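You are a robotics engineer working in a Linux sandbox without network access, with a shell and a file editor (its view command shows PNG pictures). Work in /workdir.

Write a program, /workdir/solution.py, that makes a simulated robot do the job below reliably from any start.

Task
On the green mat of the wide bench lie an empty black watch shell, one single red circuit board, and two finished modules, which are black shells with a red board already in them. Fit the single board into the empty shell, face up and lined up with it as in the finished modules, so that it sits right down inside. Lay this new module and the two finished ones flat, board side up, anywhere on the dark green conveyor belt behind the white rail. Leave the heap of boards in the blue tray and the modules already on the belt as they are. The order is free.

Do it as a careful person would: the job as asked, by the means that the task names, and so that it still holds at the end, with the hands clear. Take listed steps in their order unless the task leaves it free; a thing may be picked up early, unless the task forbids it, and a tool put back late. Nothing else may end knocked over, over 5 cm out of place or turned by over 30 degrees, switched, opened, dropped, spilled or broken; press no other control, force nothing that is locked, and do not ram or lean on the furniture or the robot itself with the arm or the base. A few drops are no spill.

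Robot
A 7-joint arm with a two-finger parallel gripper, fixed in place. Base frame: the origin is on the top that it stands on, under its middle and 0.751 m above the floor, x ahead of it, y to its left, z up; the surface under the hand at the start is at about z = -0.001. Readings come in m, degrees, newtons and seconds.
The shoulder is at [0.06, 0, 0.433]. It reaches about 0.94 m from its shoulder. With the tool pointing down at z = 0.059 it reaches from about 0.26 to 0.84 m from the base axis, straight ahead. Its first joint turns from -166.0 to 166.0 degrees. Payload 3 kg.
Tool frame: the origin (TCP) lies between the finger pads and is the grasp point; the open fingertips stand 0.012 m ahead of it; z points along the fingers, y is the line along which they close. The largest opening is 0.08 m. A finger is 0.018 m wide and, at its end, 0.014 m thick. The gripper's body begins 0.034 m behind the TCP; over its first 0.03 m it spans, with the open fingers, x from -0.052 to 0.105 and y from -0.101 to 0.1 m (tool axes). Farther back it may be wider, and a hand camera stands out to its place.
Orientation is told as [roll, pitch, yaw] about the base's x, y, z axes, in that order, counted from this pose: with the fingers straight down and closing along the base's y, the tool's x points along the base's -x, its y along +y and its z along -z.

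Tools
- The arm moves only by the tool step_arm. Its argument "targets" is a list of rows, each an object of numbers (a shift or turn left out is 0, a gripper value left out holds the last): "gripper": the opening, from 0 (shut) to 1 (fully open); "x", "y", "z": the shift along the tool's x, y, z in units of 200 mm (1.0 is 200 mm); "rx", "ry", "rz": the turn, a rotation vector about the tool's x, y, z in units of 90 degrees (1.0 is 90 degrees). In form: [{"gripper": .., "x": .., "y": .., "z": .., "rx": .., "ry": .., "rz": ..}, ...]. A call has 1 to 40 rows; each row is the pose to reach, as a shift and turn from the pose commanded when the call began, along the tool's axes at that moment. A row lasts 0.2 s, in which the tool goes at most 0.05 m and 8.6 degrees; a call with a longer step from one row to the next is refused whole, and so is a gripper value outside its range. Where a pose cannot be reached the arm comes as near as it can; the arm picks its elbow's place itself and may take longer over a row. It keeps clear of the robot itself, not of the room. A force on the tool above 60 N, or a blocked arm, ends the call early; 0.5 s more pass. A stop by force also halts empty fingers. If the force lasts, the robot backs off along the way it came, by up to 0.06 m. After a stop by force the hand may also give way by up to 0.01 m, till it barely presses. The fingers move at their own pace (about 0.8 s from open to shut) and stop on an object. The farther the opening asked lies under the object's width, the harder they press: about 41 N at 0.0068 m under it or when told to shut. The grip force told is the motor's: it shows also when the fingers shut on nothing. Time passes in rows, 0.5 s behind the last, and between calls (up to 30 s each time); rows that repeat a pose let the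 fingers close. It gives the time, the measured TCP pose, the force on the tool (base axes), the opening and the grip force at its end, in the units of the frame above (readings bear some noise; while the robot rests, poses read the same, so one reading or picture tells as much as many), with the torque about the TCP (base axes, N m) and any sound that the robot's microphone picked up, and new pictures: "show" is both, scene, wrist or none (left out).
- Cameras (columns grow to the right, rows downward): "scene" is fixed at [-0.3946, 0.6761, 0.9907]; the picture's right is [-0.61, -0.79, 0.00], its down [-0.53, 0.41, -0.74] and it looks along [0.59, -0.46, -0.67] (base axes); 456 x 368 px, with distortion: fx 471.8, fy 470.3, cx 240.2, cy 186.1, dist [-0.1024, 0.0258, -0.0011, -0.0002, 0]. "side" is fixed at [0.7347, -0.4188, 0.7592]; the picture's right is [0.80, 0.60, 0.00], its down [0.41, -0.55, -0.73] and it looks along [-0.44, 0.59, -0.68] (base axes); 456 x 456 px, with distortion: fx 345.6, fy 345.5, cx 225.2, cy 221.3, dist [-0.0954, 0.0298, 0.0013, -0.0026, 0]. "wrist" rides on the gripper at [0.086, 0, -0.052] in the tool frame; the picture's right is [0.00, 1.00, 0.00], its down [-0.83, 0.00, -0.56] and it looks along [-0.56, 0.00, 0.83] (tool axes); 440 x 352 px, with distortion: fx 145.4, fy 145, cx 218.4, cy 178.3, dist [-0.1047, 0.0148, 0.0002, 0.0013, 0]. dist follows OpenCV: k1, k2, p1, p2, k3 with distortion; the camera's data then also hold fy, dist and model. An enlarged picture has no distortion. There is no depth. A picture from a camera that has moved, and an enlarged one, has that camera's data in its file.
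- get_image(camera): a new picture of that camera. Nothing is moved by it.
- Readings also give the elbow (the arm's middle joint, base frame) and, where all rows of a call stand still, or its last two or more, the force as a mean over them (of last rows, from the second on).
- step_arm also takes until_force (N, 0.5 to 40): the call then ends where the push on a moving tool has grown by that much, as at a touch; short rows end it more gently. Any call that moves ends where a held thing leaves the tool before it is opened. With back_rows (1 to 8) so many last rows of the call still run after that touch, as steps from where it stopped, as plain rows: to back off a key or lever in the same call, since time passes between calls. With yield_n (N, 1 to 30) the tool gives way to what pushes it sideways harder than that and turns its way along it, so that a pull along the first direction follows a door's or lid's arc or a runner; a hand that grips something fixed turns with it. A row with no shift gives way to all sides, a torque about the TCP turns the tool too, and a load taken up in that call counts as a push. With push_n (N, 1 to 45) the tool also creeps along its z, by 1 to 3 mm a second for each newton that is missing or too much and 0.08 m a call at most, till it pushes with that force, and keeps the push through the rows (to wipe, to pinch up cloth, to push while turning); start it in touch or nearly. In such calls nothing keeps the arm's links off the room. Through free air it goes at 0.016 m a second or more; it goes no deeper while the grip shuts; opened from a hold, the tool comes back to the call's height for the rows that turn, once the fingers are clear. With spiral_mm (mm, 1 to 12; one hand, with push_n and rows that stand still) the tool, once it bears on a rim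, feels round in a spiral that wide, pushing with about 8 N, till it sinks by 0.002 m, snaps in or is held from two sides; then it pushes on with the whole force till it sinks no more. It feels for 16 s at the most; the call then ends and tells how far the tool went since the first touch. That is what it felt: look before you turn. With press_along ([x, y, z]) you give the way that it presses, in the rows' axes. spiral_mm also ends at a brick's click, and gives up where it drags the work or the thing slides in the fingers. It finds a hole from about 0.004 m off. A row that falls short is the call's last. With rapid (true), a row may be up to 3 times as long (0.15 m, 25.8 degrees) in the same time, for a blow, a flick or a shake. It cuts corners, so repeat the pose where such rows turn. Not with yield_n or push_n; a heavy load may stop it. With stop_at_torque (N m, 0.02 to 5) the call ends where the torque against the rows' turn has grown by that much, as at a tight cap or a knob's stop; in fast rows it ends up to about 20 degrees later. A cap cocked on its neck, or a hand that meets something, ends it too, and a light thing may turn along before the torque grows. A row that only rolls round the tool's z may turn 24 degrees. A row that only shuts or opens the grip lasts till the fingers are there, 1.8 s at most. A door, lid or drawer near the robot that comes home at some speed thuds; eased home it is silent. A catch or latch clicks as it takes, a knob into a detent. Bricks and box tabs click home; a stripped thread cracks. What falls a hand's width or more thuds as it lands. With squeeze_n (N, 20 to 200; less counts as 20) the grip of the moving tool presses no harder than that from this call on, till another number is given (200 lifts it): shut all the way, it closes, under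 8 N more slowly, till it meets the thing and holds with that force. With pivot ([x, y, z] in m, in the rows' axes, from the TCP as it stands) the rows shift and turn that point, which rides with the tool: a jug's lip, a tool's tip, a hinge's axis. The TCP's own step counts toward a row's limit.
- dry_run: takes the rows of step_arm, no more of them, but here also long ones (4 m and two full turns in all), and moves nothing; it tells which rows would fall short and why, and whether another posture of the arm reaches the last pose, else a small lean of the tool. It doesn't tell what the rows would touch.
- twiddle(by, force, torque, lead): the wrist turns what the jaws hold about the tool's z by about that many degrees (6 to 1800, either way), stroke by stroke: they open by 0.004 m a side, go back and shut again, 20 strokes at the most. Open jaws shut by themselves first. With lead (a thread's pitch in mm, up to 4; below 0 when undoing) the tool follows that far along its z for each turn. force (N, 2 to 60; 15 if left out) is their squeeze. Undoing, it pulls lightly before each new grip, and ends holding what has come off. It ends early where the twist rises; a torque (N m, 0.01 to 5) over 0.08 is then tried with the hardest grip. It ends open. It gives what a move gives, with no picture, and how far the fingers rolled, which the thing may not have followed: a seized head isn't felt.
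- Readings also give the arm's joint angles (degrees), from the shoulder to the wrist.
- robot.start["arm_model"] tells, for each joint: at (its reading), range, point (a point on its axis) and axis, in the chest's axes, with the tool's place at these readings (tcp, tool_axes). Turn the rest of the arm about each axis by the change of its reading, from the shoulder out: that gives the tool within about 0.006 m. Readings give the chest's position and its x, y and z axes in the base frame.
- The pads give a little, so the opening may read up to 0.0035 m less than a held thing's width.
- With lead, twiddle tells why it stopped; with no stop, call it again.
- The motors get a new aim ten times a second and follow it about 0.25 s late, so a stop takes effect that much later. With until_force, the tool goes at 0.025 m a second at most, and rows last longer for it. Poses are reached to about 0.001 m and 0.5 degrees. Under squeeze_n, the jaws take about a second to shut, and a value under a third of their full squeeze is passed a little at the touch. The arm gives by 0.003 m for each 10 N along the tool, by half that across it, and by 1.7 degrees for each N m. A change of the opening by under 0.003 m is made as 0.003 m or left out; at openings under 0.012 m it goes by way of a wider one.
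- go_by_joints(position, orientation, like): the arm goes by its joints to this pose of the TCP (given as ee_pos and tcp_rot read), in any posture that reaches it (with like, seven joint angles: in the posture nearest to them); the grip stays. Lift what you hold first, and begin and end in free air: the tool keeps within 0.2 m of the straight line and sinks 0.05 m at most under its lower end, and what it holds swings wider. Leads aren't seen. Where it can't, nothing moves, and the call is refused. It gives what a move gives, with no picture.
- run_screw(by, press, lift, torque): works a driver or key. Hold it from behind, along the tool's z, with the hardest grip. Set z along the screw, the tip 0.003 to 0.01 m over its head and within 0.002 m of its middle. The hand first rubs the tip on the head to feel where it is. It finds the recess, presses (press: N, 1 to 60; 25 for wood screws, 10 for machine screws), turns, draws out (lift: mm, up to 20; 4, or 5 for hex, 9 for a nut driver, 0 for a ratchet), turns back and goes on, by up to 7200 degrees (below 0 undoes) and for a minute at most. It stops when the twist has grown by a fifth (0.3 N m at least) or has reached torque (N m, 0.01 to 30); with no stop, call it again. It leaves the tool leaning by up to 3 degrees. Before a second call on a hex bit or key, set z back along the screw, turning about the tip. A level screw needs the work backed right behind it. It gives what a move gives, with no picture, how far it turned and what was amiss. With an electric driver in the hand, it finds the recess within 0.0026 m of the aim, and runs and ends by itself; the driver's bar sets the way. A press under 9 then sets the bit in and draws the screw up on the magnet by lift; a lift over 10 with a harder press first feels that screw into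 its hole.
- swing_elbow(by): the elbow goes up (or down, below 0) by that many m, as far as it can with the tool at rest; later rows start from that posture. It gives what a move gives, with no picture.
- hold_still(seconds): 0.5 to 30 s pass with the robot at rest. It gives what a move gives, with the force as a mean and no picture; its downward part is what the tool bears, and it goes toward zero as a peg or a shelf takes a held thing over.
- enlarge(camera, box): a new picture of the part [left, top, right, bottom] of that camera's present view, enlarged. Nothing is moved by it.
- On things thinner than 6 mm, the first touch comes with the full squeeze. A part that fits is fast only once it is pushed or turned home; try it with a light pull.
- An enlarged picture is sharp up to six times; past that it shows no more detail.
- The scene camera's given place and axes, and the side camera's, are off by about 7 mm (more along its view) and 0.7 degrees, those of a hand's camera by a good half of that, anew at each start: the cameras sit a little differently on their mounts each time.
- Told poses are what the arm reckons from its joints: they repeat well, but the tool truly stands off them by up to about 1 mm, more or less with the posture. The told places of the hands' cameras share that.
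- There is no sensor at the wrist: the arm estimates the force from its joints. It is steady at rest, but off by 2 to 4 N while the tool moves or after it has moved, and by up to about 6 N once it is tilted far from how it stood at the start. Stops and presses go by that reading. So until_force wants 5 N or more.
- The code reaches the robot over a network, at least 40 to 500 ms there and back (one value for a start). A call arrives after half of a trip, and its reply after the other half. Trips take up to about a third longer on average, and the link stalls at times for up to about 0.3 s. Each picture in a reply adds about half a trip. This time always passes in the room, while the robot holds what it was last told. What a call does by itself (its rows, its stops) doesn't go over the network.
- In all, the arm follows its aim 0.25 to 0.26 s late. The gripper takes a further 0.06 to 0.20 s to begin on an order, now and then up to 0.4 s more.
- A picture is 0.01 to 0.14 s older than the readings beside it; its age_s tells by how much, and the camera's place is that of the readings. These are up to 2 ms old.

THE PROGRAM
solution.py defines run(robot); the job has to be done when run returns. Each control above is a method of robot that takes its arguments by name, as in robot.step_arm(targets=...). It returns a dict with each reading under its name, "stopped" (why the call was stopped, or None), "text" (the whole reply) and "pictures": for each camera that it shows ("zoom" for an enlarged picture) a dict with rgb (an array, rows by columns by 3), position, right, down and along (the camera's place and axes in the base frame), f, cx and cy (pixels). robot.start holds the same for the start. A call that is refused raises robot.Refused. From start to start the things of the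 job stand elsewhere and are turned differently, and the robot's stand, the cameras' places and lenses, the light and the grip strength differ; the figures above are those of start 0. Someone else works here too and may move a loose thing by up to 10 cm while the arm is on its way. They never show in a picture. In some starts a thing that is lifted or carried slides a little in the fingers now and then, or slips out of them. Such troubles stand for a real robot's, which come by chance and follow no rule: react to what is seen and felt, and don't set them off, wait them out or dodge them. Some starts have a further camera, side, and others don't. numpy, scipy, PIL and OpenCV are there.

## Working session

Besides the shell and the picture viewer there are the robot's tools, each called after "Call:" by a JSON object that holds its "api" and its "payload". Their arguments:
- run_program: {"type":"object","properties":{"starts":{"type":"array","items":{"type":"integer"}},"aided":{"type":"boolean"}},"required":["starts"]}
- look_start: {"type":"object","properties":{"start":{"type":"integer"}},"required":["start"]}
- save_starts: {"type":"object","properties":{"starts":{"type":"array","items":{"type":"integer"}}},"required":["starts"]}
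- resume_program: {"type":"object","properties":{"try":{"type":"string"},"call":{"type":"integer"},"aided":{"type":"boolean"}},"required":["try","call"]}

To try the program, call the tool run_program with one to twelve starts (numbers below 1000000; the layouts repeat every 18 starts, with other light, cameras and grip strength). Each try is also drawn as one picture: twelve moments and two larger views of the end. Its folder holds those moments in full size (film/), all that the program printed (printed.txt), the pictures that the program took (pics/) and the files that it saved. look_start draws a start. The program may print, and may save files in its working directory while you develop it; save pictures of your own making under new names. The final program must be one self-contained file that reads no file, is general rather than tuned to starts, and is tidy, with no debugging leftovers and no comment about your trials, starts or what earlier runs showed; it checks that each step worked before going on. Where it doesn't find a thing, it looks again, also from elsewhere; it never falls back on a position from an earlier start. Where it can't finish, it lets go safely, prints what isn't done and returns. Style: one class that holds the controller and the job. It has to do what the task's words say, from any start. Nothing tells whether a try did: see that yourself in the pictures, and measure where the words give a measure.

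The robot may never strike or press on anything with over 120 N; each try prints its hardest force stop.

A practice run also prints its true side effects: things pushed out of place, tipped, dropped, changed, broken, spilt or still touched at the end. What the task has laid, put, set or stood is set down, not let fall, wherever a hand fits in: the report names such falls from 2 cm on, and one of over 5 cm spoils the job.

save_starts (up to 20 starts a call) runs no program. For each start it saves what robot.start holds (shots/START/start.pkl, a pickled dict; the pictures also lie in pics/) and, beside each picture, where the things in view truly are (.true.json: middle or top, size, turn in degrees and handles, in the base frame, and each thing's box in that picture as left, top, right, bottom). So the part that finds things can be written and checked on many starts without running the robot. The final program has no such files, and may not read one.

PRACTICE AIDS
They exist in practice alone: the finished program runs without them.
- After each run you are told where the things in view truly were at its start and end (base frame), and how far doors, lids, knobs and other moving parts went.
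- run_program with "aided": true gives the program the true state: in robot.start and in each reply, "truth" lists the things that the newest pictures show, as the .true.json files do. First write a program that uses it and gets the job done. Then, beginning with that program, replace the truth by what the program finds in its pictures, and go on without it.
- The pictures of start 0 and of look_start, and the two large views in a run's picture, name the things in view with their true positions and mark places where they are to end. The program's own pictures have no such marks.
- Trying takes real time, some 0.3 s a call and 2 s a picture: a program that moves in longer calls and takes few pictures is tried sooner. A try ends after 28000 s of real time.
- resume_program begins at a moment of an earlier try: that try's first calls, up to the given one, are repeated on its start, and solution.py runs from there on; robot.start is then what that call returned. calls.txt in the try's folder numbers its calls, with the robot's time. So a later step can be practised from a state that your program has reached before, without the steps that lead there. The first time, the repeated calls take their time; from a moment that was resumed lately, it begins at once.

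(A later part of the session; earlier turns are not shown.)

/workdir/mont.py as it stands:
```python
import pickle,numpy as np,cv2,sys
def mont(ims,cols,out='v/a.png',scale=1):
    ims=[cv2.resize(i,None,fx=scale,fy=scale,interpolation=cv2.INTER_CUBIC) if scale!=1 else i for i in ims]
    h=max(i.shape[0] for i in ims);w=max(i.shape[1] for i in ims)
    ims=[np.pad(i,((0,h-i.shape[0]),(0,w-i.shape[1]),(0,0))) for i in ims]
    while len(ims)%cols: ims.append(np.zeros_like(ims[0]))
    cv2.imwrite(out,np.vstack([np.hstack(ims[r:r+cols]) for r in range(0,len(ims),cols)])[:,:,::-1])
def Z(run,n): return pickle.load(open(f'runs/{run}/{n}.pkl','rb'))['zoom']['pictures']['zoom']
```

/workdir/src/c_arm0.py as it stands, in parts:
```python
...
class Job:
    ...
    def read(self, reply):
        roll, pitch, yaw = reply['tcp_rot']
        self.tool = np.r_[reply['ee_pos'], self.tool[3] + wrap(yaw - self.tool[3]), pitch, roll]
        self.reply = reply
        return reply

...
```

Call:
{"api": "run_program", "payload": {"starts": [0,1,2,3,4,5,6,7,8], "aided": true}}

```text
start 0: the program ran to its end; ended at 16 s after 17 calls; force stops 0; side effects: none; picture: runs/007_start0/film.png
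truly, at the start (base frame, m): wet-glued red circuit board middle [0.467, 0.102, 0.003], turned -50.0 degrees; work shell top [0.442, 0.3, 0.003], turned 87.0 degrees; black watch shell middle [0.442, 0.3, 0.004], turned 87.0 degrees; green conveyor belt middle [0.723, 0.4, -0.04], turned -50.0 degrees; wet-glued watch module middle [0.343, 0.215, 0.004], turned -64.0 degrees; cured watch module middle [0.303, -0.071, 0.004], turned -38.0 degrees; wet-glued red circuit board middle [0.355, 0.206, 0.006], turned -64.0 degrees; black watch module middle [0.629, 0.294, 0.409], turned -57.0 degrees; fitted red circuit board middle [0.642, 0.288, 0.41], turned -57.0 degrees; fitted red circuit board middle [0.666, 0.226, 0.407], turned -62.0 degrees; black watch module middle [0.613, 0.328, 0.406], turned 31.0 degrees; black watch module middle [0.666, 0.242, 0.406], turned -62.0 degrees; red circuit board middle [0.61, 0.338, 0.428], turned 153.0 degrees; fitted red circuit board middle [0.619, 0.34, 0.416], turned 31.0 degrees; black watch module middle [0.656, 0.314, 0.413], turned -55.0 degrees; red circuit board middle [0.644, 0.288, 0.433], turned 100.0 degrees
truly, at the end (base frame, m): wet-glued red circuit board middle [0.467, 0.102, 0.003], turned -50.0 degrees; work shell top [0.442, 0.3, 0.003], turned 87.0 degrees; black watch shell middle [0.442, 0.3, 0.004], turned 87.0 degrees; green conveyor belt middle [0.723, 0.4, -0.04], turned -50.0 degrees; wet-glued watch module middle [0.343, 0.215, 0.004], turned -64.0 degrees; cured watch module middle [0.303, -0.071, 0.004], turned -38.0 degrees; black watch module middle [0.629, 0.294, 0.409], turned -57.0 degrees; fitted red circuit board middle [0.642, 0.288, 0.41], turned -57.0 degrees; black watch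 module middle [0.613, 0.328, 0.406], turned 31.0 degrees; fitted red circuit board middle [0.666, 0.226, 0.407], turned -62.0 degrees; red circuit board middle [0.61, 0.338, 0.428], turned 153.0 degrees; black watch module middle [0.666, 0.242, 0.406], turned -62.0 degrees; red circuit board middle [0.644, 0.288, 0.433], turned 100.0 degrees; fitted red circuit board middle [0.619, 0.34, 0.416], turned 31.0 degrees; black watch module middle [0.656, 0.314, 0.413], turned -55.0 degrees; fitted red circuit board middle [0.663, 0.299, 0.411], turned -55.0 degrees
rail (np.float64(-49.5), np.float64(0.6140000000000003), np.float64(0.8544240317174366))
move [0.4294 0.1501 0.2245 0.     0.     0.    ] [ 0.4296  0.1508  0.2245 -0.1    -0.1     0.1   ] [23.0, -0.4, -0.8, 156.6, 0.0, 23.6, 22.2] [0.1339, 0.0301, 0.75] None
move [ 0.4296  0.1508  0.4    -0.1    -0.1     0.1   ] [ 0.4295  0.1505  0.4003  0.     -0.1     0.    ] [22.2, -24.0, -0.1, 148.3, -0.1, 55.6, 22.2] [0.0111, -0.02, 0.755] None
move [ 0.3962  0.1428  0.4    19.8258  0.      0.    ] [ 0.3961  0.1433  0.3999 20.     -0.2     0.    ] [25.8, -30.7, -2.7, 153.7, -1.6, 56.8, 4.4] [-0.0201, -0.0431, 0.7469] None
move [  0.3962   0.1428   0.4    -70.1742   0.       0.    ] [  0.3967   0.1425   0.3994 -70.6      0.      -0.3   ] [8.9, -31.1, 13.7, 153.2, 8.3, 57.7, 86.8] [-0.0371, 0.0047, 0.7449] None
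move [  0.3962   0.1428   0.4    119.8258   0.       0.    ] [ 0.3965  0.1423  0.4005 76.2     0.1     0.1   ] [36.9, -31.4, -13.6, 153.3, -8.3, 57.7, -46.5] [-0.0049, -0.0731, 0.7449] None
move [  0.3962   0.1428   0.4    119.8258   0.       0.    ] [ 3.957e-01  1.434e-01  3.999e-01  1.199e+02  1.000e-01 -2.000e-01] [44.9, -32.9, -21.1, 153.5, -13.4, 58.1, -85.8] [0.005, -0.0958, 0.7401] None

start 1: the program ran to its end; ended at 17 s after 16 calls; force stops 0; side effects: none; picture: runs/007_start1/film.png
truly, at the start (base frame, m): wet-glued red circuit board middle [0.453, 0.161, -0.004], turned -47.0 degrees; work shell top [0.452, 0.304, -0.004], turned 94.0 degrees; black watch shell middle [0.452, 0.304, -0.004], turned 94.0 degrees; green conveyor belt middle [0.693, 0.471, -0.047], turned -47.0 degrees; wet-glued watch module middle [0.323, 0.267, -0.004], turned -61.0 degrees; cured watch module middle [0.297, -0.02, -0.004], turned -35.0 degrees; wet-glued red circuit board middle [0.336, 0.259, -0.001], turned -61.0 degrees; heaped red circuit board middle [0.15, 0.398, 0.077], turned 10.0 degrees; heaped red circuit board middle [0.138, 0.407, 0.081], turned 115.0 degrees; black watch module middle [0.586, 0.394, 0.398], turned 34.0 degrees; light blue tray middle [0.504, 0.499, 0.415], turned -59.0 degrees; heaped red circuit board middle [0.176, 0.442, 0.066], turned 56.0 degrees; red circuit board middle [0.583, 0.404, 0.421], turned 156.0 degrees; heaped red circuit board middle [0.209, 0.469, 0.062], turned -104.0 degrees; black watch module middle [0.604, 0.361, 0.402], turned -54.0 degrees; heaped red circuit board middle [0.202, 0.49, 0.083], turned 85.0 degrees
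truly, at the end (base frame, m): wet-glued red circuit board middle [0.453, 0.161, -0.004], turned -47.0 degrees; work shell top [0.452, 0.304, -0.004], turned 94.0 degrees; black watch shell middle [0.452, 0.304, -0.004], turned 94.0 degrees; green conveyor belt middle [0.693, 0.471, -0.047], turned -47.0 degrees; wet-glued watch module middle [0.323, 0.267, -0.004], turned -61.0 degrees; cured watch module middle [0.297, -0.02, -0.004], turned -35.0 degrees; black watch module middle [0.604, 0.361, 0.402], turned -54.0 degrees; fitted red circuit board middle [0.618, 0.356, 0.402], turned -54.0 degrees; fitted red circuit board middle [0.644, 0.295, 0.4], turned -59.0 degrees; black watch module middle [0.644, 0.311, 0.398], turned -59.0 degrees; black watch module middle [0.586, 0.394, 0.398], turned 34.0 degrees; red circuit board middle [0.583, 0.404, 0.421], turned 156.0 degrees; red circuit board middle [0.62, 0.356, 0.425], turned 103.0 degrees; fitted red circuit board middle [0.592, 0.406, 0.409], turned 34.0 degrees; black watch module middle [0.631, 0.382, 0.405], turned -52.0 degrees; fitted red circuit board middle [0.638, 0.368, 0.404], turned -52.0 degrees
rail (np.float64(-46.5), np.float64(0.6320000000000003), np.float64(0.9810416214168072))
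move [0.3216 0.2845 0.4    0.     0.1    0.    ] [0.3212 0.2844 0.4004 0.     0.     0.    ] [45.7, -26.4, 1.6, 150.3, 0.9, 56.2, 46.7] [0.0118, -0.0458, 0.753] None
move [ 0.3906  0.1869  0.4    25.569   0.      0.    ] [ 0.3905  0.1868  0.3989 25.7     0.2     0.3   ] [43.9, -28.3, -14.2, 151.2, -7.5, 56.8, 9.9] [0.0171, -0.0701, 0.749] None
move [  0.3906   0.1869   0.4    -64.431    0.       0.    ] [  0.391    0.1871   0.4006 -64.7     -0.1      0.1   ] [27.1, -27.7, 2.4, 151.2, 1.2, 56.3, 93.3] [-0.007, -0.0298, 0.751] None
move [  0.3906   0.1869   0.4    125.569    0.       0.    ] [ 0.3909  0.1875  0.4001 81.8     0.2    -0.1   ] [53.8, -29.9, -23.4, 150.9, -13.8, 57.7, -41.1] [0.0323, -0.0942, 0.7451] None
move [  0.3906   0.1869   0.4    125.569    0.       0.    ] [  0.3905   0.1863   0.4001 125.9      0.2      0.    ] [62.6, -32.5, -31.8, 150.7, -19.5, 59.1, -80.7] [0.048, -0.1181, 0.7371] None

start 2: the program ran to its end; ended at 17 s after 17 calls; force stops 0; side effects: none; picture: runs/007_start2/film.png
truly, at the start (base frame, m): wet-glued red circuit board middle [0.524, -0.045, 0.002], turned -136.0 degrees; work shell top [0.728, 0.005, 0.002], turned -110.0 degrees; black watch shell middle [0.728, 0.005, 0.002], turned -110.0 degrees; green conveyor belt middle [0.838, -0.279, -0.041], turned -136.0 degrees; wet-glued watch module middle [0.627, 0.087, 0.002], turned -150.0 degrees; cured watch module middle [0.339, 0.106, 0.002], turned -124.0 degrees; black phone middle [0.6, -0.368, 0.404], turned -140.0 degrees; fitted red circuit board middle [0.661, -0.235, 0.406], turned -148.0 degrees; press lever middle [0.215, -0.105, 0.259], turned to -0.0 degrees (shut 0.0, open 88.0); black hard case middle [0.509, -0.446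, 0.404], turned -171.0 degrees; lid of the hard case middle [0.509, -0.446, 0.416], turned to -0.0 degrees (shut 0.0, open 150.0); black watch module middle [0.677, -0.234, 0.404], turned -148.0 degrees; fitted red circuit board middle [0.658, -0.287, 0.424], turned -118.0 degrees; black watch module middle [0.664, -0.306, 0.404], turned -57.0 degrees; black watch module middle [0.671, -0.278, 0.422], turned -118.0 degrees; black door fob middle [0.506, -0.456, 0.422], turned -161.0 degrees
truly, at the end (base frame, m): wet-glued red circuit board middle [0.524, -0.045, 0.002], turned -136.0 degrees; work shell top [0.728, 0.005, 0.002], turned -110.0 degrees; black watch shell middle [0.728, 0.005, 0.002], turned -110.0 degrees; green conveyor belt middle [0.838, -0.279, -0.041], turned -136.0 degrees; wet-glued watch module middle [0.627, 0.087, 0.002], turned -150.0 degrees; cured watch module middle [0.339, 0.106, 0.002], turned -124.0 degrees; black watch module middle [0.726, -0.193, 0.408], turned -143.0 degrees; fitted red circuit board middle [0.721, -0.207, 0.408], turned -143.0 degrees; black watch module middle [0.759, -0.175, 0.404], turned -55.0 degrees; fitted red circuit board middle [0.661, -0.235, 0.406], turned -148.0 degrees; red circuit board middle [0.769, -0.171, 0.427], turned 67.0 degrees; black watch module middle [0.677, -0.234, 0.404], turned -148.0 degrees; fitted red circuit board middle [0.771, -0.18, 0.415], turned -55.0 degrees; red circuit board middle [0.721, -0.209, 0.431], turned 14.0 degrees; black watch module middle [0.748, -0.219, 0.411], turned -141.0 degrees; fitted red circuit board middle [0.734, -0.226, 0.409], turned -141.0 degrees
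truly, parts that move: press lever turns from 0 (shut) to 88 (open) degrees: -0 at the start, -0 to -0 on the way, -0 at the end; lid of the hard case turns from 0 (shut) to 150 (open) degrees: -0 at the start, -0 to -0 on the way, -0 at the end; ram of the press slides from 0 (shut) to 41 (open) mm: 0 at the start, 0 to 0 on the way, 0 at the end
rail (np.float64(-136.5), np.float64(0.5840000000000003), np.float64(1.1971569367285286))
move [ 0.3882 -0.1748  0.3106  0.1     0.      0.    ] [ 0.3883 -0.1745  0.31    0.1     0.     -0.1   ] [-28.3, -19.3, 0.3, 159.3, 0.1, 39.9, -28.1] [0.037, 0.013, 0.7589] None
move [ 0.3883 -0.1745  0.4     0.1     0.     -0.1   ] [ 0.3882 -0.1749  0.4012  0.1     0.      0.    ] [-27.9, -29.4, -0.2, 152.5, -0.1, 56.8, -28.0] [-0.0142, 0.0389, 0.7491] None
move [0.5614 0.031  0.4    3.1562 0.     0.    ] [ 0.5617  0.0311  0.3997  2.9    -0.1     0.    ] [-15.2, -6.0, 18.4, 130.0, 2.3, 55.6, -1.1] [0.11, 0.013, 0.755] None
move [ 5.61400e-01  3.10000e-02  4.00000e-01 -8.68438e+01  0.00000e+00
  0.00000e+00] [ 5.615e-01  3.050e-02  3.996e-01 -8.670e+01  0.000e+00  1.000e-01] [-18.5, -6.1, 21.6, 130.1, 2.7, 55.5, 88.1] [0.1102, 0.015, 0.7549] None
move [5.614000e-01 3.100000e-02 4.000000e-01 1.031562e+02 0.000000e+00
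 0.000000e+00] [5.616e-01 3.050e-02 3.995e-01 5.970e+01 3.000e-01 4.000e-01] [-9.8, -5.5, 13.0, 129.6, 1.4, 56.3, -57.3] [0.1119, 0.0101, 0.7549] None
move [5.614000e-01 3.100000e-02 4.000000e-01 1.031562e+02 0.000000e+00
 0.000000e+00] [ 5.617e-01  3.150e-02  3.999e-01  1.031e+02 -2.000e-01 -3.000e-01] [-7.2, -5.9, 10.5, 130.2, 1.5, 55.3, -100.7] [0.1098, 0.009, 0.7561] None

start 3: the program ran to its end; ended at 22 s after 17 calls; force stops 0; side effects: none; picture: runs/007_start3/film.png
truly, at the start (base frame, m): wet-glued red circuit board middle [0.509, -0.117, -0.005], turned -140.0 degrees; work shell top [0.706, -0.101, -0.005], turned 54.0 degrees; black watch shell middle [0.706, -0.101, -0.004], turned 54.0 degrees; green conveyor belt middle [0.806, -0.373, -0.048], turned -140.0 degrees; wet-glued watch module middle [0.622, 0.008, -0.004], turned -154.0 degrees; cured watch module middle [0.336, 0.048, -0.004], turned -128.0 degrees; black hard case middle [0.466, -0.515, 0.398], turned -175.0 degrees; press lever middle [0.197, -0.154, 0.253], turned to -0.0 degrees (shut 0.0, open 88.0); lid of the hard case middle [0.466, -0.515, 0.411], turned to -0.0 degrees (shut 0.0, open 150.0); black phone middle [0.562, -0.444, 0.398], turned -144.0 degrees; black door fob middle [0.462, -0.526, 0.418], turned -165.0 degrees; fitted red circuit board middle [0.633, -0.315, 0.399], turned -152.0 degrees; black watch module middle [0.63, -0.387, 0.398], turned -61.0 degrees; fitted red circuit board middle [0.626, -0.367, 0.418], turned -122.0 degrees; black watch module middle [0.649, -0.316, 0.398], turned -152.0 degrees; black watch module middle [0.64, -0.36, 0.416], turned -122.0 degrees
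truly, at the end (base frame, m): wet-glued red circuit board middle [0.509, -0.117, -0.005], turned -140.0 degrees; work shell top [0.706, -0.101, -0.005], turned 54.0 degrees; black watch shell middle [0.706, -0.101, -0.004], turned 54.0 degrees; green conveyor belt middle [0.806, -0.373, -0.048], turned -140.0 degrees; wet-glued watch module middle [0.622, 0.008, -0.004], turned -154.0 degrees; cured watch module middle [0.336, 0.048, -0.004], turned -128.0 degrees; black watch module middle [0.701, -0.279, 0.401], turned -147.0 degrees; fitted red circuit board middle [0.695, -0.292, 0.402], turned -147.0 degrees; fitted red circuit board middle [0.633, -0.315, 0.399], turned -152.0 degrees; black watch module middle [0.735, -0.262, 0.398], turned -59.0 degrees; red circuit board middle [0.745, -0.26, 0.42], turned 63.0 degrees; black watch module middle [0.649, -0.316, 0.398], turned -152.0 degrees; red circuit board middle [0.694, -0.294, 0.425], turned 10.0 degrees; fitted red circuit board middle [0.746, -0.268, 0.408], turned -59.0 degrees; black watch module middle [0.72, -0.306, 0.405], turned -145.0 degrees; fitted red circuit board middle [0.706, -0.312, 0.403], turned -145.0 degrees
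truly, parts that move: press lever turns from 0 (shut) to 88 (open) degrees: -0 at the start, -0 to -0 on the way, -0 at the end; lid of the hard case turns from 0 (shut) to 150 (open) degrees: -0 at the start, -0 to -0 on the way, -0 at the end; ram of the press slides from 0 (shut) to 41 (open) mm: 0 at the start, 0 to 0 on the way, 0 at the end
rail (np.float64(-139.5), np.float64(0.6140000000000003), np.float64(1.3240849479500736))
move [ 0.3235 -0.2813  0.2981  0.1     0.1     0.    ] [ 0.3232 -0.2813  0.298   0.1    -0.1    -0.1   ] [-45.3, -15.1, -1.8, 157.6, -0.8, 37.3, -46.4] [0.056, 0.0001, 0.7601] None
move [ 0.3232 -0.2813  0.4     0.1    -0.1    -0.1   ] [ 0.3239 -0.2812  0.4     0.1     0.      0.    ] [-44.6, -26.5, -2.2, 150.3, -1.2, 56.2, -45.9] [0.0102, 0.045, 0.753] None
move [ 0.55   -0.0484  0.4    -5.0292  0.      0.    ] [ 0.5502 -0.0492  0.4004 -5.      0.3     0.    ] [-31.0, -7.9, 24.7, 131.6, 3.9, 56.0, -3.7] [0.104, 0.0138, 0.7561] None
move [ 5.50000e-01 -4.84000e-02  4.00000e-01 -9.50292e+01  0.00000e+00
  0.00000e+00] [ 5.498e-01 -4.840e-02  3.991e-01 -9.510e+01 -2.000e-01  3.000e-01] [-35.5, -8.6, 29.2, 132.2, 4.8, 55.1, 85.8] [0.1031, 0.019, 0.7558] None
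move [ 5.50000e-01 -4.84000e-02  4.00000e-01  9.49708e+01  0.00000e+00
  0.00000e+00] [ 5.496e-01 -4.800e-02  4.004e-01  5.140e+01 -3.000e-01  2.000e-01] [-26.3, -8.0, 20.2, 132.0, 3.8, 55.6, -59.9] [0.1021, 0.0109, 0.757] None
move [ 5.50000e-01 -4.84000e-02  4.00000e-01  9.49708e+01  0.00000e+00
  0.00000e+00] [ 5.506e-01 -4.870e-02  3.994e-01  9.480e+01  0.000e+00  1.000e-01] [-22.7, -7.5, 16.7, 131.8, 2.5, 55.6, -102.4] [0.104, 0.0071, 0.7571] None

start 4: the program ran to its end; ended at 17 s after 17 calls; force stops 0; side effects: none; picture: runs/007_start4/film.png
truly, at the start (base frame, m): wet-glued red circuit board middle [0.432, 0.206, 0.003], turned -39.0 degrees; work shell top [0.364, 0.382, 0.003], turned 65.0 degrees; black watch shell middle [0.364, 0.382, 0.003], turned 65.0 degrees; green conveyor belt middle [0.624, 0.548, -0.04], turned -39.0 degrees; wet-glued watch module middle [0.288, 0.291, 0.003], turned -53.0 degrees; cured watch module middle [0.305, 0.003, 0.003], turned -27.0 degrees; light blue tray middle [0.434, 0.548, 0.422], turned -51.0 degrees; small light blue tray middle [0.445, 0.564, 0.429], turned -49.0 degrees; heaped red circuit board middle [0.165, 0.527, 0.079], turned -76.0 degrees; black watch module middle [0.53, 0.455, 0.405], turned 42.0 degrees; heaped red circuit board middle [0.21, 0.537, 0.068], turned 1.0 degrees; heaped red circuit board middle [0.136, 0.494, 0.09], turned 93.0 degrees; red circuit board middle [0.526, 0.465, 0.428], turned 165.0 degrees; fitted red circuit board middle [0.534, 0.468, 0.416], turned 42.0 degrees; heaped red circuit board middle [0.173, 0.573, 0.077], turned -107.0 degrees; heaped red circuit board middle [0.156, 0.512, 0.075], turned 71.0 degrees
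truly, at the end (base frame, m): wet-glued red circuit board middle [0.432, 0.206, 0.003], turned -39.0 degrees; work shell top [0.364, 0.382, 0.003], turned 65.0 degrees; black watch shell middle [0.364, 0.382, 0.003], turned 65.0 degrees; green conveyor belt middle [0.624, 0.548, -0.04], turned -39.0 degrees; wet-glued watch module middle [0.288, 0.291, 0.003], turned -53.0 degrees; cured watch module middle [0.305, 0.003, 0.003], turned -27.0 degrees; black watch module middle [0.553, 0.425, 0.409], turned -46.0 degrees; fitted red circuit board middle [0.567, 0.422, 0.409], turned -46.0 degrees; fitted red circuit board middle [0.602, 0.366, 0.407], turned -51.0 degrees; black watch module middle [0.53, 0.455, 0.405], turned 42.0 degrees; black watch module middle [0.599, 0.381, 0.405], turned -51.0 degrees; red circuit board middle [0.526, 0.465, 0.428], turned 165.0 degrees; red circuit board middle [0.569, 0.422, 0.432], turned 111.0 degrees; fitted red circuit board middle [0.534, 0.468, 0.416], turned 42.0 degrees; black watch module middle [0.576, 0.45, 0.412], turned -43.0 degrees; fitted red circuit board middle [0.585, 0.437, 0.411], turned -43.0 degrees
rail (np.float64(-39.0), np.float64(0.6200000000000003), np.float64(1.3678220346170877))
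move [0.2197 0.3754 0.3086 0.     0.     0.    ] [ 0.2198  0.3755  0.3087  0.     -0.1     0.1   ] [64.6, -12.6, 2.4, 153.1, 0.8, 39.3, 66.4] [0.062, 0.012, 0.759] None
move [ 0.2198  0.3755  0.4     0.     -0.1     0.1   ] [0.2196 0.3753 0.4011 0.     0.     0.    ] [63.7, -22.4, 3.1, 146.7, 1.4, 55.6, 65.8] [0.0358, -0.0379, 0.7571] None
move [ 0.3536  0.2284  0.4    32.8536  0.      0.    ] [ 0.3543  0.2278  0.3987 33.1     0.1    -0.1   ] [58.9, -30.9, -20.6, 152.3, -12.4, 57.6, 14.7] [0.035, -0.0969, 0.744] None
move [  0.3536   0.2284   0.4    -57.1464   0.       0.    ] [  0.3534   0.2294   0.3998 -57.5      0.       0.1   ] [40.7, -29.2, -2.6, 152.6, -1.6, 56.5, 96.8] [0.0001, -0.056, 0.7489] None
move [  0.3536   0.2284   0.4    132.8536   0.       0.    ] [ 0.3533  0.2281  0.4006 89.      0.1     0.3   ] [69.6, -33.6, -30.5, 151.7, -18.9, 59.8, -35.8] [0.059, -0.123, 0.7359] None
move [  0.3536   0.2284   0.4    132.8536   0.       0.    ] [  0.3539   0.2291   0.4004 133.2     -0.2     -0.3   ] [78.0, -37.0, -38.4, 151.5, -25.0, 61.2, -75.0] [0.0811, -0.146, 0.724] None

start 5: the program ran to its end; ended at 19 s after 16 calls; force stops 0; side effects: none; picture: runs/007_start5/film.png
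truly, at the start (base frame, m): wet-glued red circuit board middle [0.524, -0.047, 0.002], turned -136.0 degrees; work shell top [0.753, -0.036, 0.002], turned 60.0 degrees; black watch shell middle [0.753, -0.036, 0.002], turned 60.0 degrees; green conveyor belt middle [0.837, -0.283, -0.041], turned -136.0 degrees; wet-glued watch module middle [0.628, 0.085, 0.002], turned -150.0 degrees; cured watch module middle [0.341, 0.106, 0.002], turned -124.0 degrees; bonded red circuit board middle [0.339, 0.091, 0.005], turned -124.0 degrees; wet-glued red circuit board middle [0.621, 0.072, 0.005], turned -150.0 degrees; ram of the press middle [0.215, -0.052, 0.154], slid to 0.0 (shut 0.0, open 0.041); press lever middle [0.215, -0.104, 0.26], turned to -0.0 degrees (shut 0.0, open 88.0); heaped red circuit board middle [0.706, 0.317, 0.065], turned -154.0 degrees; heaped red circuit board middle [0.757, 0.259, 0.083], turned -79.0 degrees; heaped red circuit board middle [0.699, 0.331, 0.049], turned -145.0 degrees; heaped red circuit board middle [0.766, 0.271, 0.087], turned 26.0 degrees; heaped red circuit board middle [0.726, 0.332, 0.076], turned -85.0 degrees; heaped red circuit board middle [0.718, 0.326, 0.075], turned -77.0 degrees
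truly, at the end (base frame, m): wet-glued red circuit board middle [0.524, -0.047, 0.002], turned -136.0 degrees; work shell top [0.753, -0.036, 0.002], turned 60.0 degrees; black watch shell middle [0.753, -0.036, 0.002], turned 60.0 degrees; green conveyor belt middle [0.837, -0.283, -0.041], turned -136.0 degrees; wet-glued watch module middle [0.628, 0.085, 0.002], turned -150.0 degrees; cured watch module middle [0.341, 0.106, 0.002], turned -124.0 degrees; black watch module middle [0.726, -0.196, 0.408], turned -144.0 degrees; fitted red circuit board middle [0.721, -0.209, 0.408], turned -144.0 degrees; black watch module middle [0.759, -0.177, 0.404], turned -55.0 degrees; fitted red circuit board middle [0.66, -0.237, 0.406], turned -149.0 degrees; red circuit board middle [0.769, -0.174, 0.427], turned 67.0 degrees; black watch module middle [0.676, -0.236, 0.404], turned -149.0 degrees; red circuit board middle [0.721, -0.212, 0.431], turned 14.0 degrees; black watch module middle [0.747, -0.222, 0.411], turned -141.0 degrees; fitted red circuit board middle [0.733, -0.229, 0.41], turned -141.0 degrees; black watch module middle [0.755, -0.218, 0.424], turned -94.0 degrees
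truly, parts that move: ram of the press slides from 0 (shut) to 41 (open) mm: 0 at the start, 0 to 0 on the way, 0 at the end; press lever turns from 0 (shut) to 88 (open) degrees: -0 at the start, -0 to -0 on the way, -0 at the end
rail (np.float64(-136.5), np.float64(0.5960000000000003), np.float64(2.0679002889165923))
move [0.4711 0.1161 0.4    0.1    0.     0.    ] [ 0.4708  0.1158  0.4     0.1    -0.1     0.    ] [14.1, -18.8, 1.6, 143.7, 0.6, 55.1, 15.2] [0.0361, -0.004, 0.7591] None
move [0.5677 0.0204 0.4    2.0596 0.     0.    ] [0.5687 0.02   0.4001 2.     0.2    0.1   ] [8.5, -4.5, -6.2, 128.6, -0.5, 56.0, 0.6] [0.118, -0.0001, 0.7539] None
move [ 5.67700e-01  2.04000e-02  4.00000e-01 -8.79404e+01  0.00000e+00
  0.00000e+00] [ 5.672e-01  2.090e-02  3.997e-01 -8.810e+01 -2.000e-01 -1.000e-01] [4.8, -4.7, -2.3, 129.0, -0.5, 55.8, 90.9] [0.1161, 0.0009, 0.7551] None
move [5.677000e-01 2.040000e-02 4.000000e-01 1.020596e+02 0.000000e+00
 0.000000e+00] [ 5.675e-01  2.070e-02  3.999e-01  5.840e+01 -2.000e-01  0.000e+00] [9.6, -4.8, -7.2, 129.1, -0.5, 55.7, -55.7] [0.1161, -0.001, 0.7551] None
move [5.677000e-01 2.040000e-02 4.000000e-01 1.020596e+02 0.000000e+00
 0.000000e+00] [ 5.675e-01  2.060e-02  3.995e-01  1.022e+02 -1.000e-01 -3.000e-01] [11.0, -4.9, -8.6, 129.3, -0.7, 55.3, -99.4] [0.1149, -0.0022, 0.7549] None

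start 6: the program ran to its end; ended at 16 s after 16 calls; force stops 0; side effects: none; picture: runs/007_start6/film.png
truly, at the start (base frame, m): wet-glued red circuit board middle [0.413, 0.34, 0.003], turned -88.0 degrees; work shell top [0.524, 0.515, 0.003], turned -52.0 degrees; black watch shell middle [0.524, 0.515, 0.004], turned -52.0 degrees; green conveyor belt middle [0.797, 0.415, -0.04], turned -88.0 degrees; wet-glued watch module middle [0.385, 0.505, 0.004], turned -102.0 degrees; cured watch module middle [0.176, 0.305, 0.004], turned -76.0 degrees; ram of the press middle [0.21, 0.106, 0.155], slid to 0.0 (shut 0.0, open 0.041); press lever middle [0.249, 0.071, 0.261], turned to -0.0 degrees (shut 0.0, open 88.0); bonded red circuit board middle [0.186, 0.294, 0.006], turned -76.0 degrees; slide table of the press middle [0.198, 0.106, 0.022], slid to 0.0 (shut 0.0, open 0.075); wet-glued red circuit board middle [0.389, 0.491, 0.006], turned -102.0 degrees; fitted red circuit board middle [0.645, 0.314, 0.408], turned -101.0 degrees; black watch module middle [0.655, 0.326, 0.406], turned -101.0 degrees; black watch module middle [0.658, 0.39, 0.41], turned -96.0 degrees; fitted red circuit board middle [0.665, 0.377, 0.41], turned -96.0 degrees; black watch module middle [0.666, 0.427, 0.406], turned -7.0 degrees
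truly, at the end (base frame, m): wet-glued red circuit board middle [0.413, 0.34, 0.003], turned -88.0 degrees; work shell top [0.524, 0.515, 0.003], turned -52.0 degrees; black watch shell middle [0.524, 0.515, 0.004], turned -52.0 degrees; green conveyor belt middle [0.797, 0.415, -0.04], turned -88.0 degrees; wet-glued watch module middle [0.385, 0.505, 0.004], turned -102.0 degrees; cured watch module middle [0.176, 0.305, 0.004], turned -76.0 degrees; black watch module middle [0.658, 0.39, 0.41], turned -96.0 degrees; fitted red circuit board middle [0.665, 0.377, 0.41], turned -96.0 degrees; black watch module middle [0.666, 0.427, 0.406], turned -7.0 degrees; fitted red circuit board middle [0.645, 0.314, 0.408], turned -101.0 degrees; red circuit board middle [0.671, 0.436, 0.429], turned 115.0 degrees; black watch module middle [0.655, 0.326, 0.406], turned -101.0 degrees; red circuit board middle [0.667, 0.375, 0.433], turned 62.0 degrees; fitted red circuit board middle [0.678, 0.432, 0.416], turned -7.0 degrees; black watch module middle [0.692, 0.388, 0.413], turned -93.0 degrees; fitted red circuit board middle [0.688, 0.373, 0.411], turned -93.0 degrees
truly, parts that move: ram of the press slides from 0 (shut) to 41 (open) mm: 0 at the start, 0 to 0 on the way, 0 at the end; press lever turns from 0 (shut) to 88 (open) degrees: -0 at the start, -0 to -0 on the way, -0 at the end; slide table of the press slides from 0 (shut) to 75 (open) mm: 0 at the start, 0 to 0 on the way, 0 at the end
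rail (np.float64(-88.5), np.float64(0.6140000000000003), np.float64(0.769563803249704))
move [ 0.2861  0.3108  0.4     0.     -0.1     0.1   ] [ 0.2859  0.3105  0.4004 -0.1    -0.1     0.1   ] [49.9, -27.0, 4.0, 150.7, 2.1, 56.2, 52.3] [0.011, -0.05, 0.752] None
move [ 0.3832  0.4165  0.4    47.3808  0.      0.    ] [ 0.3839  0.4173  0.3993 47.7     0.4     0.1   ] [52.9, -1.1, -0.7, 124.7, 0.1, 56.8, 4.4] [0.1071, 0.06, 0.751] None
move [  0.3832   0.4165   0.4    -42.6192   0.       0.    ] [  0.3829   0.4163   0.3999 -42.9     -0.2      0.4   ] [49.9, -1.8, 2.3, 125.6, -0.1, 55.8, 95.2] [0.1039, 0.0579, 0.751] None
move [  0.3832   0.4165   0.4    147.3808   0.       0.    ] [3.826e-01 4.166e-01 3.998e-01 1.037e+02 0.000e+00 1.000e-01] [49.1, -1.6, 3.1, 125.2, 0.2, 56.4, -51.6] [0.105, 0.059, 0.7509] None
move [  0.3832   0.4165   0.4    147.3808   0.       0.    ] [3.837e-01 4.162e-01 4.003e-01 1.472e+02 1.000e-01 1.000e-01] [48.8, -1.5, 3.3, 125.1, 0.0, 56.5, -95.1] [0.105, 0.059, 0.7509] None

start 7: the program ran to its end; ended at 17 s after 16 calls; force stops 0; side effects: none; picture: runs/007_start7/film.png
truly, at the start (base frame, m): wet-glued red circuit board middle [0.43, 0.289, -0.001], turned -91.0 degrees; work shell top [0.527, 0.459, -0.001], turned 31.0 degrees; black watch shell middle [0.527, 0.459, 0.0], turned 31.0 degrees; green conveyor belt middle [0.817, 0.347, -0.044], turned -91.0 degrees; wet-glued watch module middle [0.409, 0.455, 0.0], turned -105.0 degrees; cured watch module middle [0.192, 0.265, 0.0], turned -79.0 degrees; bonded red circuit board middle [0.202, 0.253, 0.002], turned -79.0 degrees; heaped red circuit board middle [0.298, 0.673, 0.062], turned -109.0 degrees; wet-glued red circuit board middle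 [0.413, 0.441, 0.002], turned -105.0 degrees; heaped red circuit board middle [0.283, 0.678, 0.047], turned -99.0 degrees; heaped red circuit board middle [0.301, 0.697, 0.073], turned -39.0 degrees; heaped red circuit board middle [0.3, 0.689, 0.073], turned -31.0 degrees; heaped red circuit board middle [0.272, 0.702, 0.067], turned -76.0 degrees; heaped red circuit board middle [0.375, 0.669, 0.08], turned -34.0 degrees; heaped red circuit board middle [0.373, 0.684, 0.084], turned 71.0 degrees; heaped red circuit board middle [0.336, 0.697, 0.074], turned 176.0 degrees
truly, at the end (base frame, m): wet-glued red circuit board middle [0.43, 0.289, -0.001], turned -91.0 degrees; work shell top [0.527, 0.459, -0.001], turned 31.0 degrees; black watch shell middle [0.527, 0.459, 0.0], turned 31.0 degrees; green conveyor belt middle [0.817, 0.347, -0.044], turned -91.0 degrees; wet-glued watch module middle [0.409, 0.455, 0.0], turned -105.0 degrees; cured watch module middle [0.192, 0.265, 0.0], turned -79.0 degrees; black watch module middle [0.677, 0.328, 0.405], turned -98.0 degrees; fitted red circuit board middle [0.683, 0.315, 0.406], turned -98.0 degrees; fitted red circuit board middle [0.661, 0.253, 0.403], turned -103.0 degrees; red circuit board middle [0.692, 0.374, 0.424], turned 112.0 degrees; black watch module middle [0.671, 0.264, 0.401], turned -103.0 degrees; red circuit board middle [0.685, 0.313, 0.428], turned 59.0 degrees; fitted red circuit board middle [0.706, 0.31, 0.407], turned -95.0 degrees; black watch module middle [0.714, 0.333, 0.421], turned -48.0 degrees; fitted red circuit board middle [0.703, 0.288, 0.422], turned 83.0 degrees; fitted red circuit board middle [0.704, 0.254, 0.408], turned -133.0 degrees
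truly, parts that move: press lever turns from 0 (shut) to 88 (open) degrees: -0 at the start, -0 to -0 on the way, -0 at the end; ram of the press slides from 0 (shut) to 41 (open) mm: 0 at the start, 0 to 0 on the way, 0 at the end
rail (np.float64(-90.0), np.float64(0.6140000000000003), np.float64(0.9331868237682751))
move [0.2239 0.4263 0.4    0.1    0.     0.    ] [ 0.2237  0.426   0.401   0.1    -0.1     0.    ] [65.5, -13.6, 3.4, 138.4, 0.9, 55.1, 68.2] [0.0579, 0.007, 0.7599] None
move [ 0.394  0.367  0.4   42.968  0.     0.   ] [ 0.3943  0.367   0.399  43.1     0.1    -0.1   ] [58.6, -6.7, -10.7, 131.2, -1.6, 55.5, 5.8] [0.0959, 0.0291, 0.756] None
move [  0.394   0.367   0.4   -47.032   0.      0.   ] [  0.3943   0.3674   0.4    -47.3      0.1      0.1   ] [51.3, -6.7, -3.6, 131.2, -0.4, 55.3, 95.3] [0.0919, 0.032, 0.757] None
move [  0.394   0.367   0.4   142.968   0.      0.   ] [ 0.3938  0.367   0.3997 99.3     0.1     0.3   ] [62.0, -6.8, -14.1, 131.0, -1.8, 55.8, -50.2] [0.098, 0.0281, 0.7561] None
move [  0.394   0.367   0.4   142.968   0.      0.   ] [ 3.939e-01  3.669e-01  4.002e-01  1.428e+02  0.000e+00 -1.000e-01] [63.3, -7.1, -15.3, 131.3, -2.2, 55.5, -93.5] [0.097, 0.0259, 0.7559] None

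start 8: the program ran to its end; ended at 18 s after 17 calls; force stops 0; side effects: none; picture: runs/007_start8/film.png
truly, at the start (base frame, m): wet-glued red circuit board middle [0.453, 0.146, -0.005], turned -46.0 degrees; work shell top [0.439, 0.315, -0.005], turned -123.0 degrees; black watch shell middle [0.439, 0.315, -0.004], turned -123.0 degrees; green conveyor belt middle [0.69, 0.459, -0.048], turned -46.0 degrees; wet-glued watch module middle [0.322, 0.25, -0.004], turned -60.0 degrees; cured watch module middle [0.3, -0.038, -0.004], turned -34.0 degrees; heaped red circuit board middle [0.148, 0.379, 0.076], turned 11.0 degrees; heaped red circuit board middle [0.136, 0.388, 0.08], turned 116.0 degrees; light blue tray middle [0.501, 0.484, 0.415], turned -58.0 degrees; heaped red circuit board middle [0.173, 0.423, 0.065], turned 57.0 degrees; heaped red circuit board middle [0.206, 0.45, 0.062], turned -103.0 degrees; heaped red circuit board middle [0.199, 0.471, 0.083], turned 85.0 degrees; heaped red circuit board middle [0.178, 0.436, 0.058], turned 52.0 degrees; heaped red circuit board middle [0.176, 0.426, 0.054], turned 112.0 degrees; black watch module middle [0.584, 0.38, 0.398], turned 35.0 degrees; heaped red circuit board middle [0.232, 0.5, 0.071], turned -84.0 degrees
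truly, at the end (base frame, m): wet-glued red circuit board middle [0.453, 0.146, -0.005], turned -46.0 degrees; work shell top [0.439, 0.315, -0.005], turned -123.0 degrees; black watch shell middle [0.439, 0.315, -0.004], turned -123.0 degrees; green conveyor belt middle [0.69, 0.459, -0.048], turned -46.0 degrees; wet-glued watch module middle [0.322, 0.25, -0.004], turned -60.0 degrees; cured watch module middle [0.3, -0.038, -0.004], turned -34.0 degrees; black watch module middle [0.603, 0.347, 0.401], turned -54.0 degrees; fitted red circuit board middle [0.616, 0.342, 0.402], turned -54.0 degrees; fitted red circuit board middle [0.643, 0.282, 0.399], turned -59.0 degrees; black watch module middle [0.643, 0.297, 0.397], turned -59.0 degrees; black watch module middle [0.584, 0.38, 0.398], turned 35.0 degrees; red circuit board middle [0.581, 0.39, 0.42], turned 157.0 degrees; red circuit board middle [0.618, 0.342, 0.424], turned 103.0 degrees; fitted red circuit board middle [0.589, 0.392, 0.408], turned 35.0 degrees; black watch module middle [0.629, 0.368, 0.404], turned -51.0 degrees; fitted red circuit board middle [0.636, 0.354, 0.403], turned -51.0 degrees
rail (np.float64(-46.5), np.float64(0.6080000000000003), np.float64(0.9022675885685852))
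move [0.2994 0.2917 0.2987 0.     0.     0.    ] [0.2992 0.2918 0.2985 0.     0.     0.1   ] [47.9, -16.5, 2.9, 158.9, 1.4, 37.5, 49.7] [0.05, -0.0048, 0.7589] None
move [0.2992 0.2918 0.4    0.     0.     0.1   ] [0.2987 0.2919 0.4008 0.     0.     0.    ] [47.3, -28.3, 3.3, 151.7, 1.9, 56.6, 49.2] [0.004, -0.0539, 0.7501] None
move [ 0.3768  0.1666  0.4    23.8558  0.      0.    ] [ 0.3776  0.1666  0.3993 23.9     0.      0.1   ] [42.8, -32.9, -14.8, 154.5, -9.3, 57.9, 11.4] [-0.0021, -0.0858, 0.7421] None
move [  0.3768   0.1666   0.4    -66.1442   0.       0.    ] [  0.3765   0.1672   0.4003 -66.5     -0.2     -0.1   ] [24.5, -32.1, 3.3, 154.6, 1.8, 57.5, 92.8] [-0.0308, -0.036, 0.7438] None
move [  0.3768   0.1666   0.4    123.8558   0.       0.    ] [ 0.3769  0.1663  0.3995 80.1    -0.4    -0.1   ] [54.1, -35.5, -25.8, 154.4, -16.9, 59.1, -38.7] [0.0171, -0.1211, 0.7331] None
move [  0.3768   0.1666   0.4    123.8558   0.       0.    ] [  0.3766   0.1666   0.4006 124.       0.       0.3   ] [63.2, -38.2, -34.0, 153.5, -23.1, 61.9, -77.3] [0.037, -0.147, 0.7239] None
```

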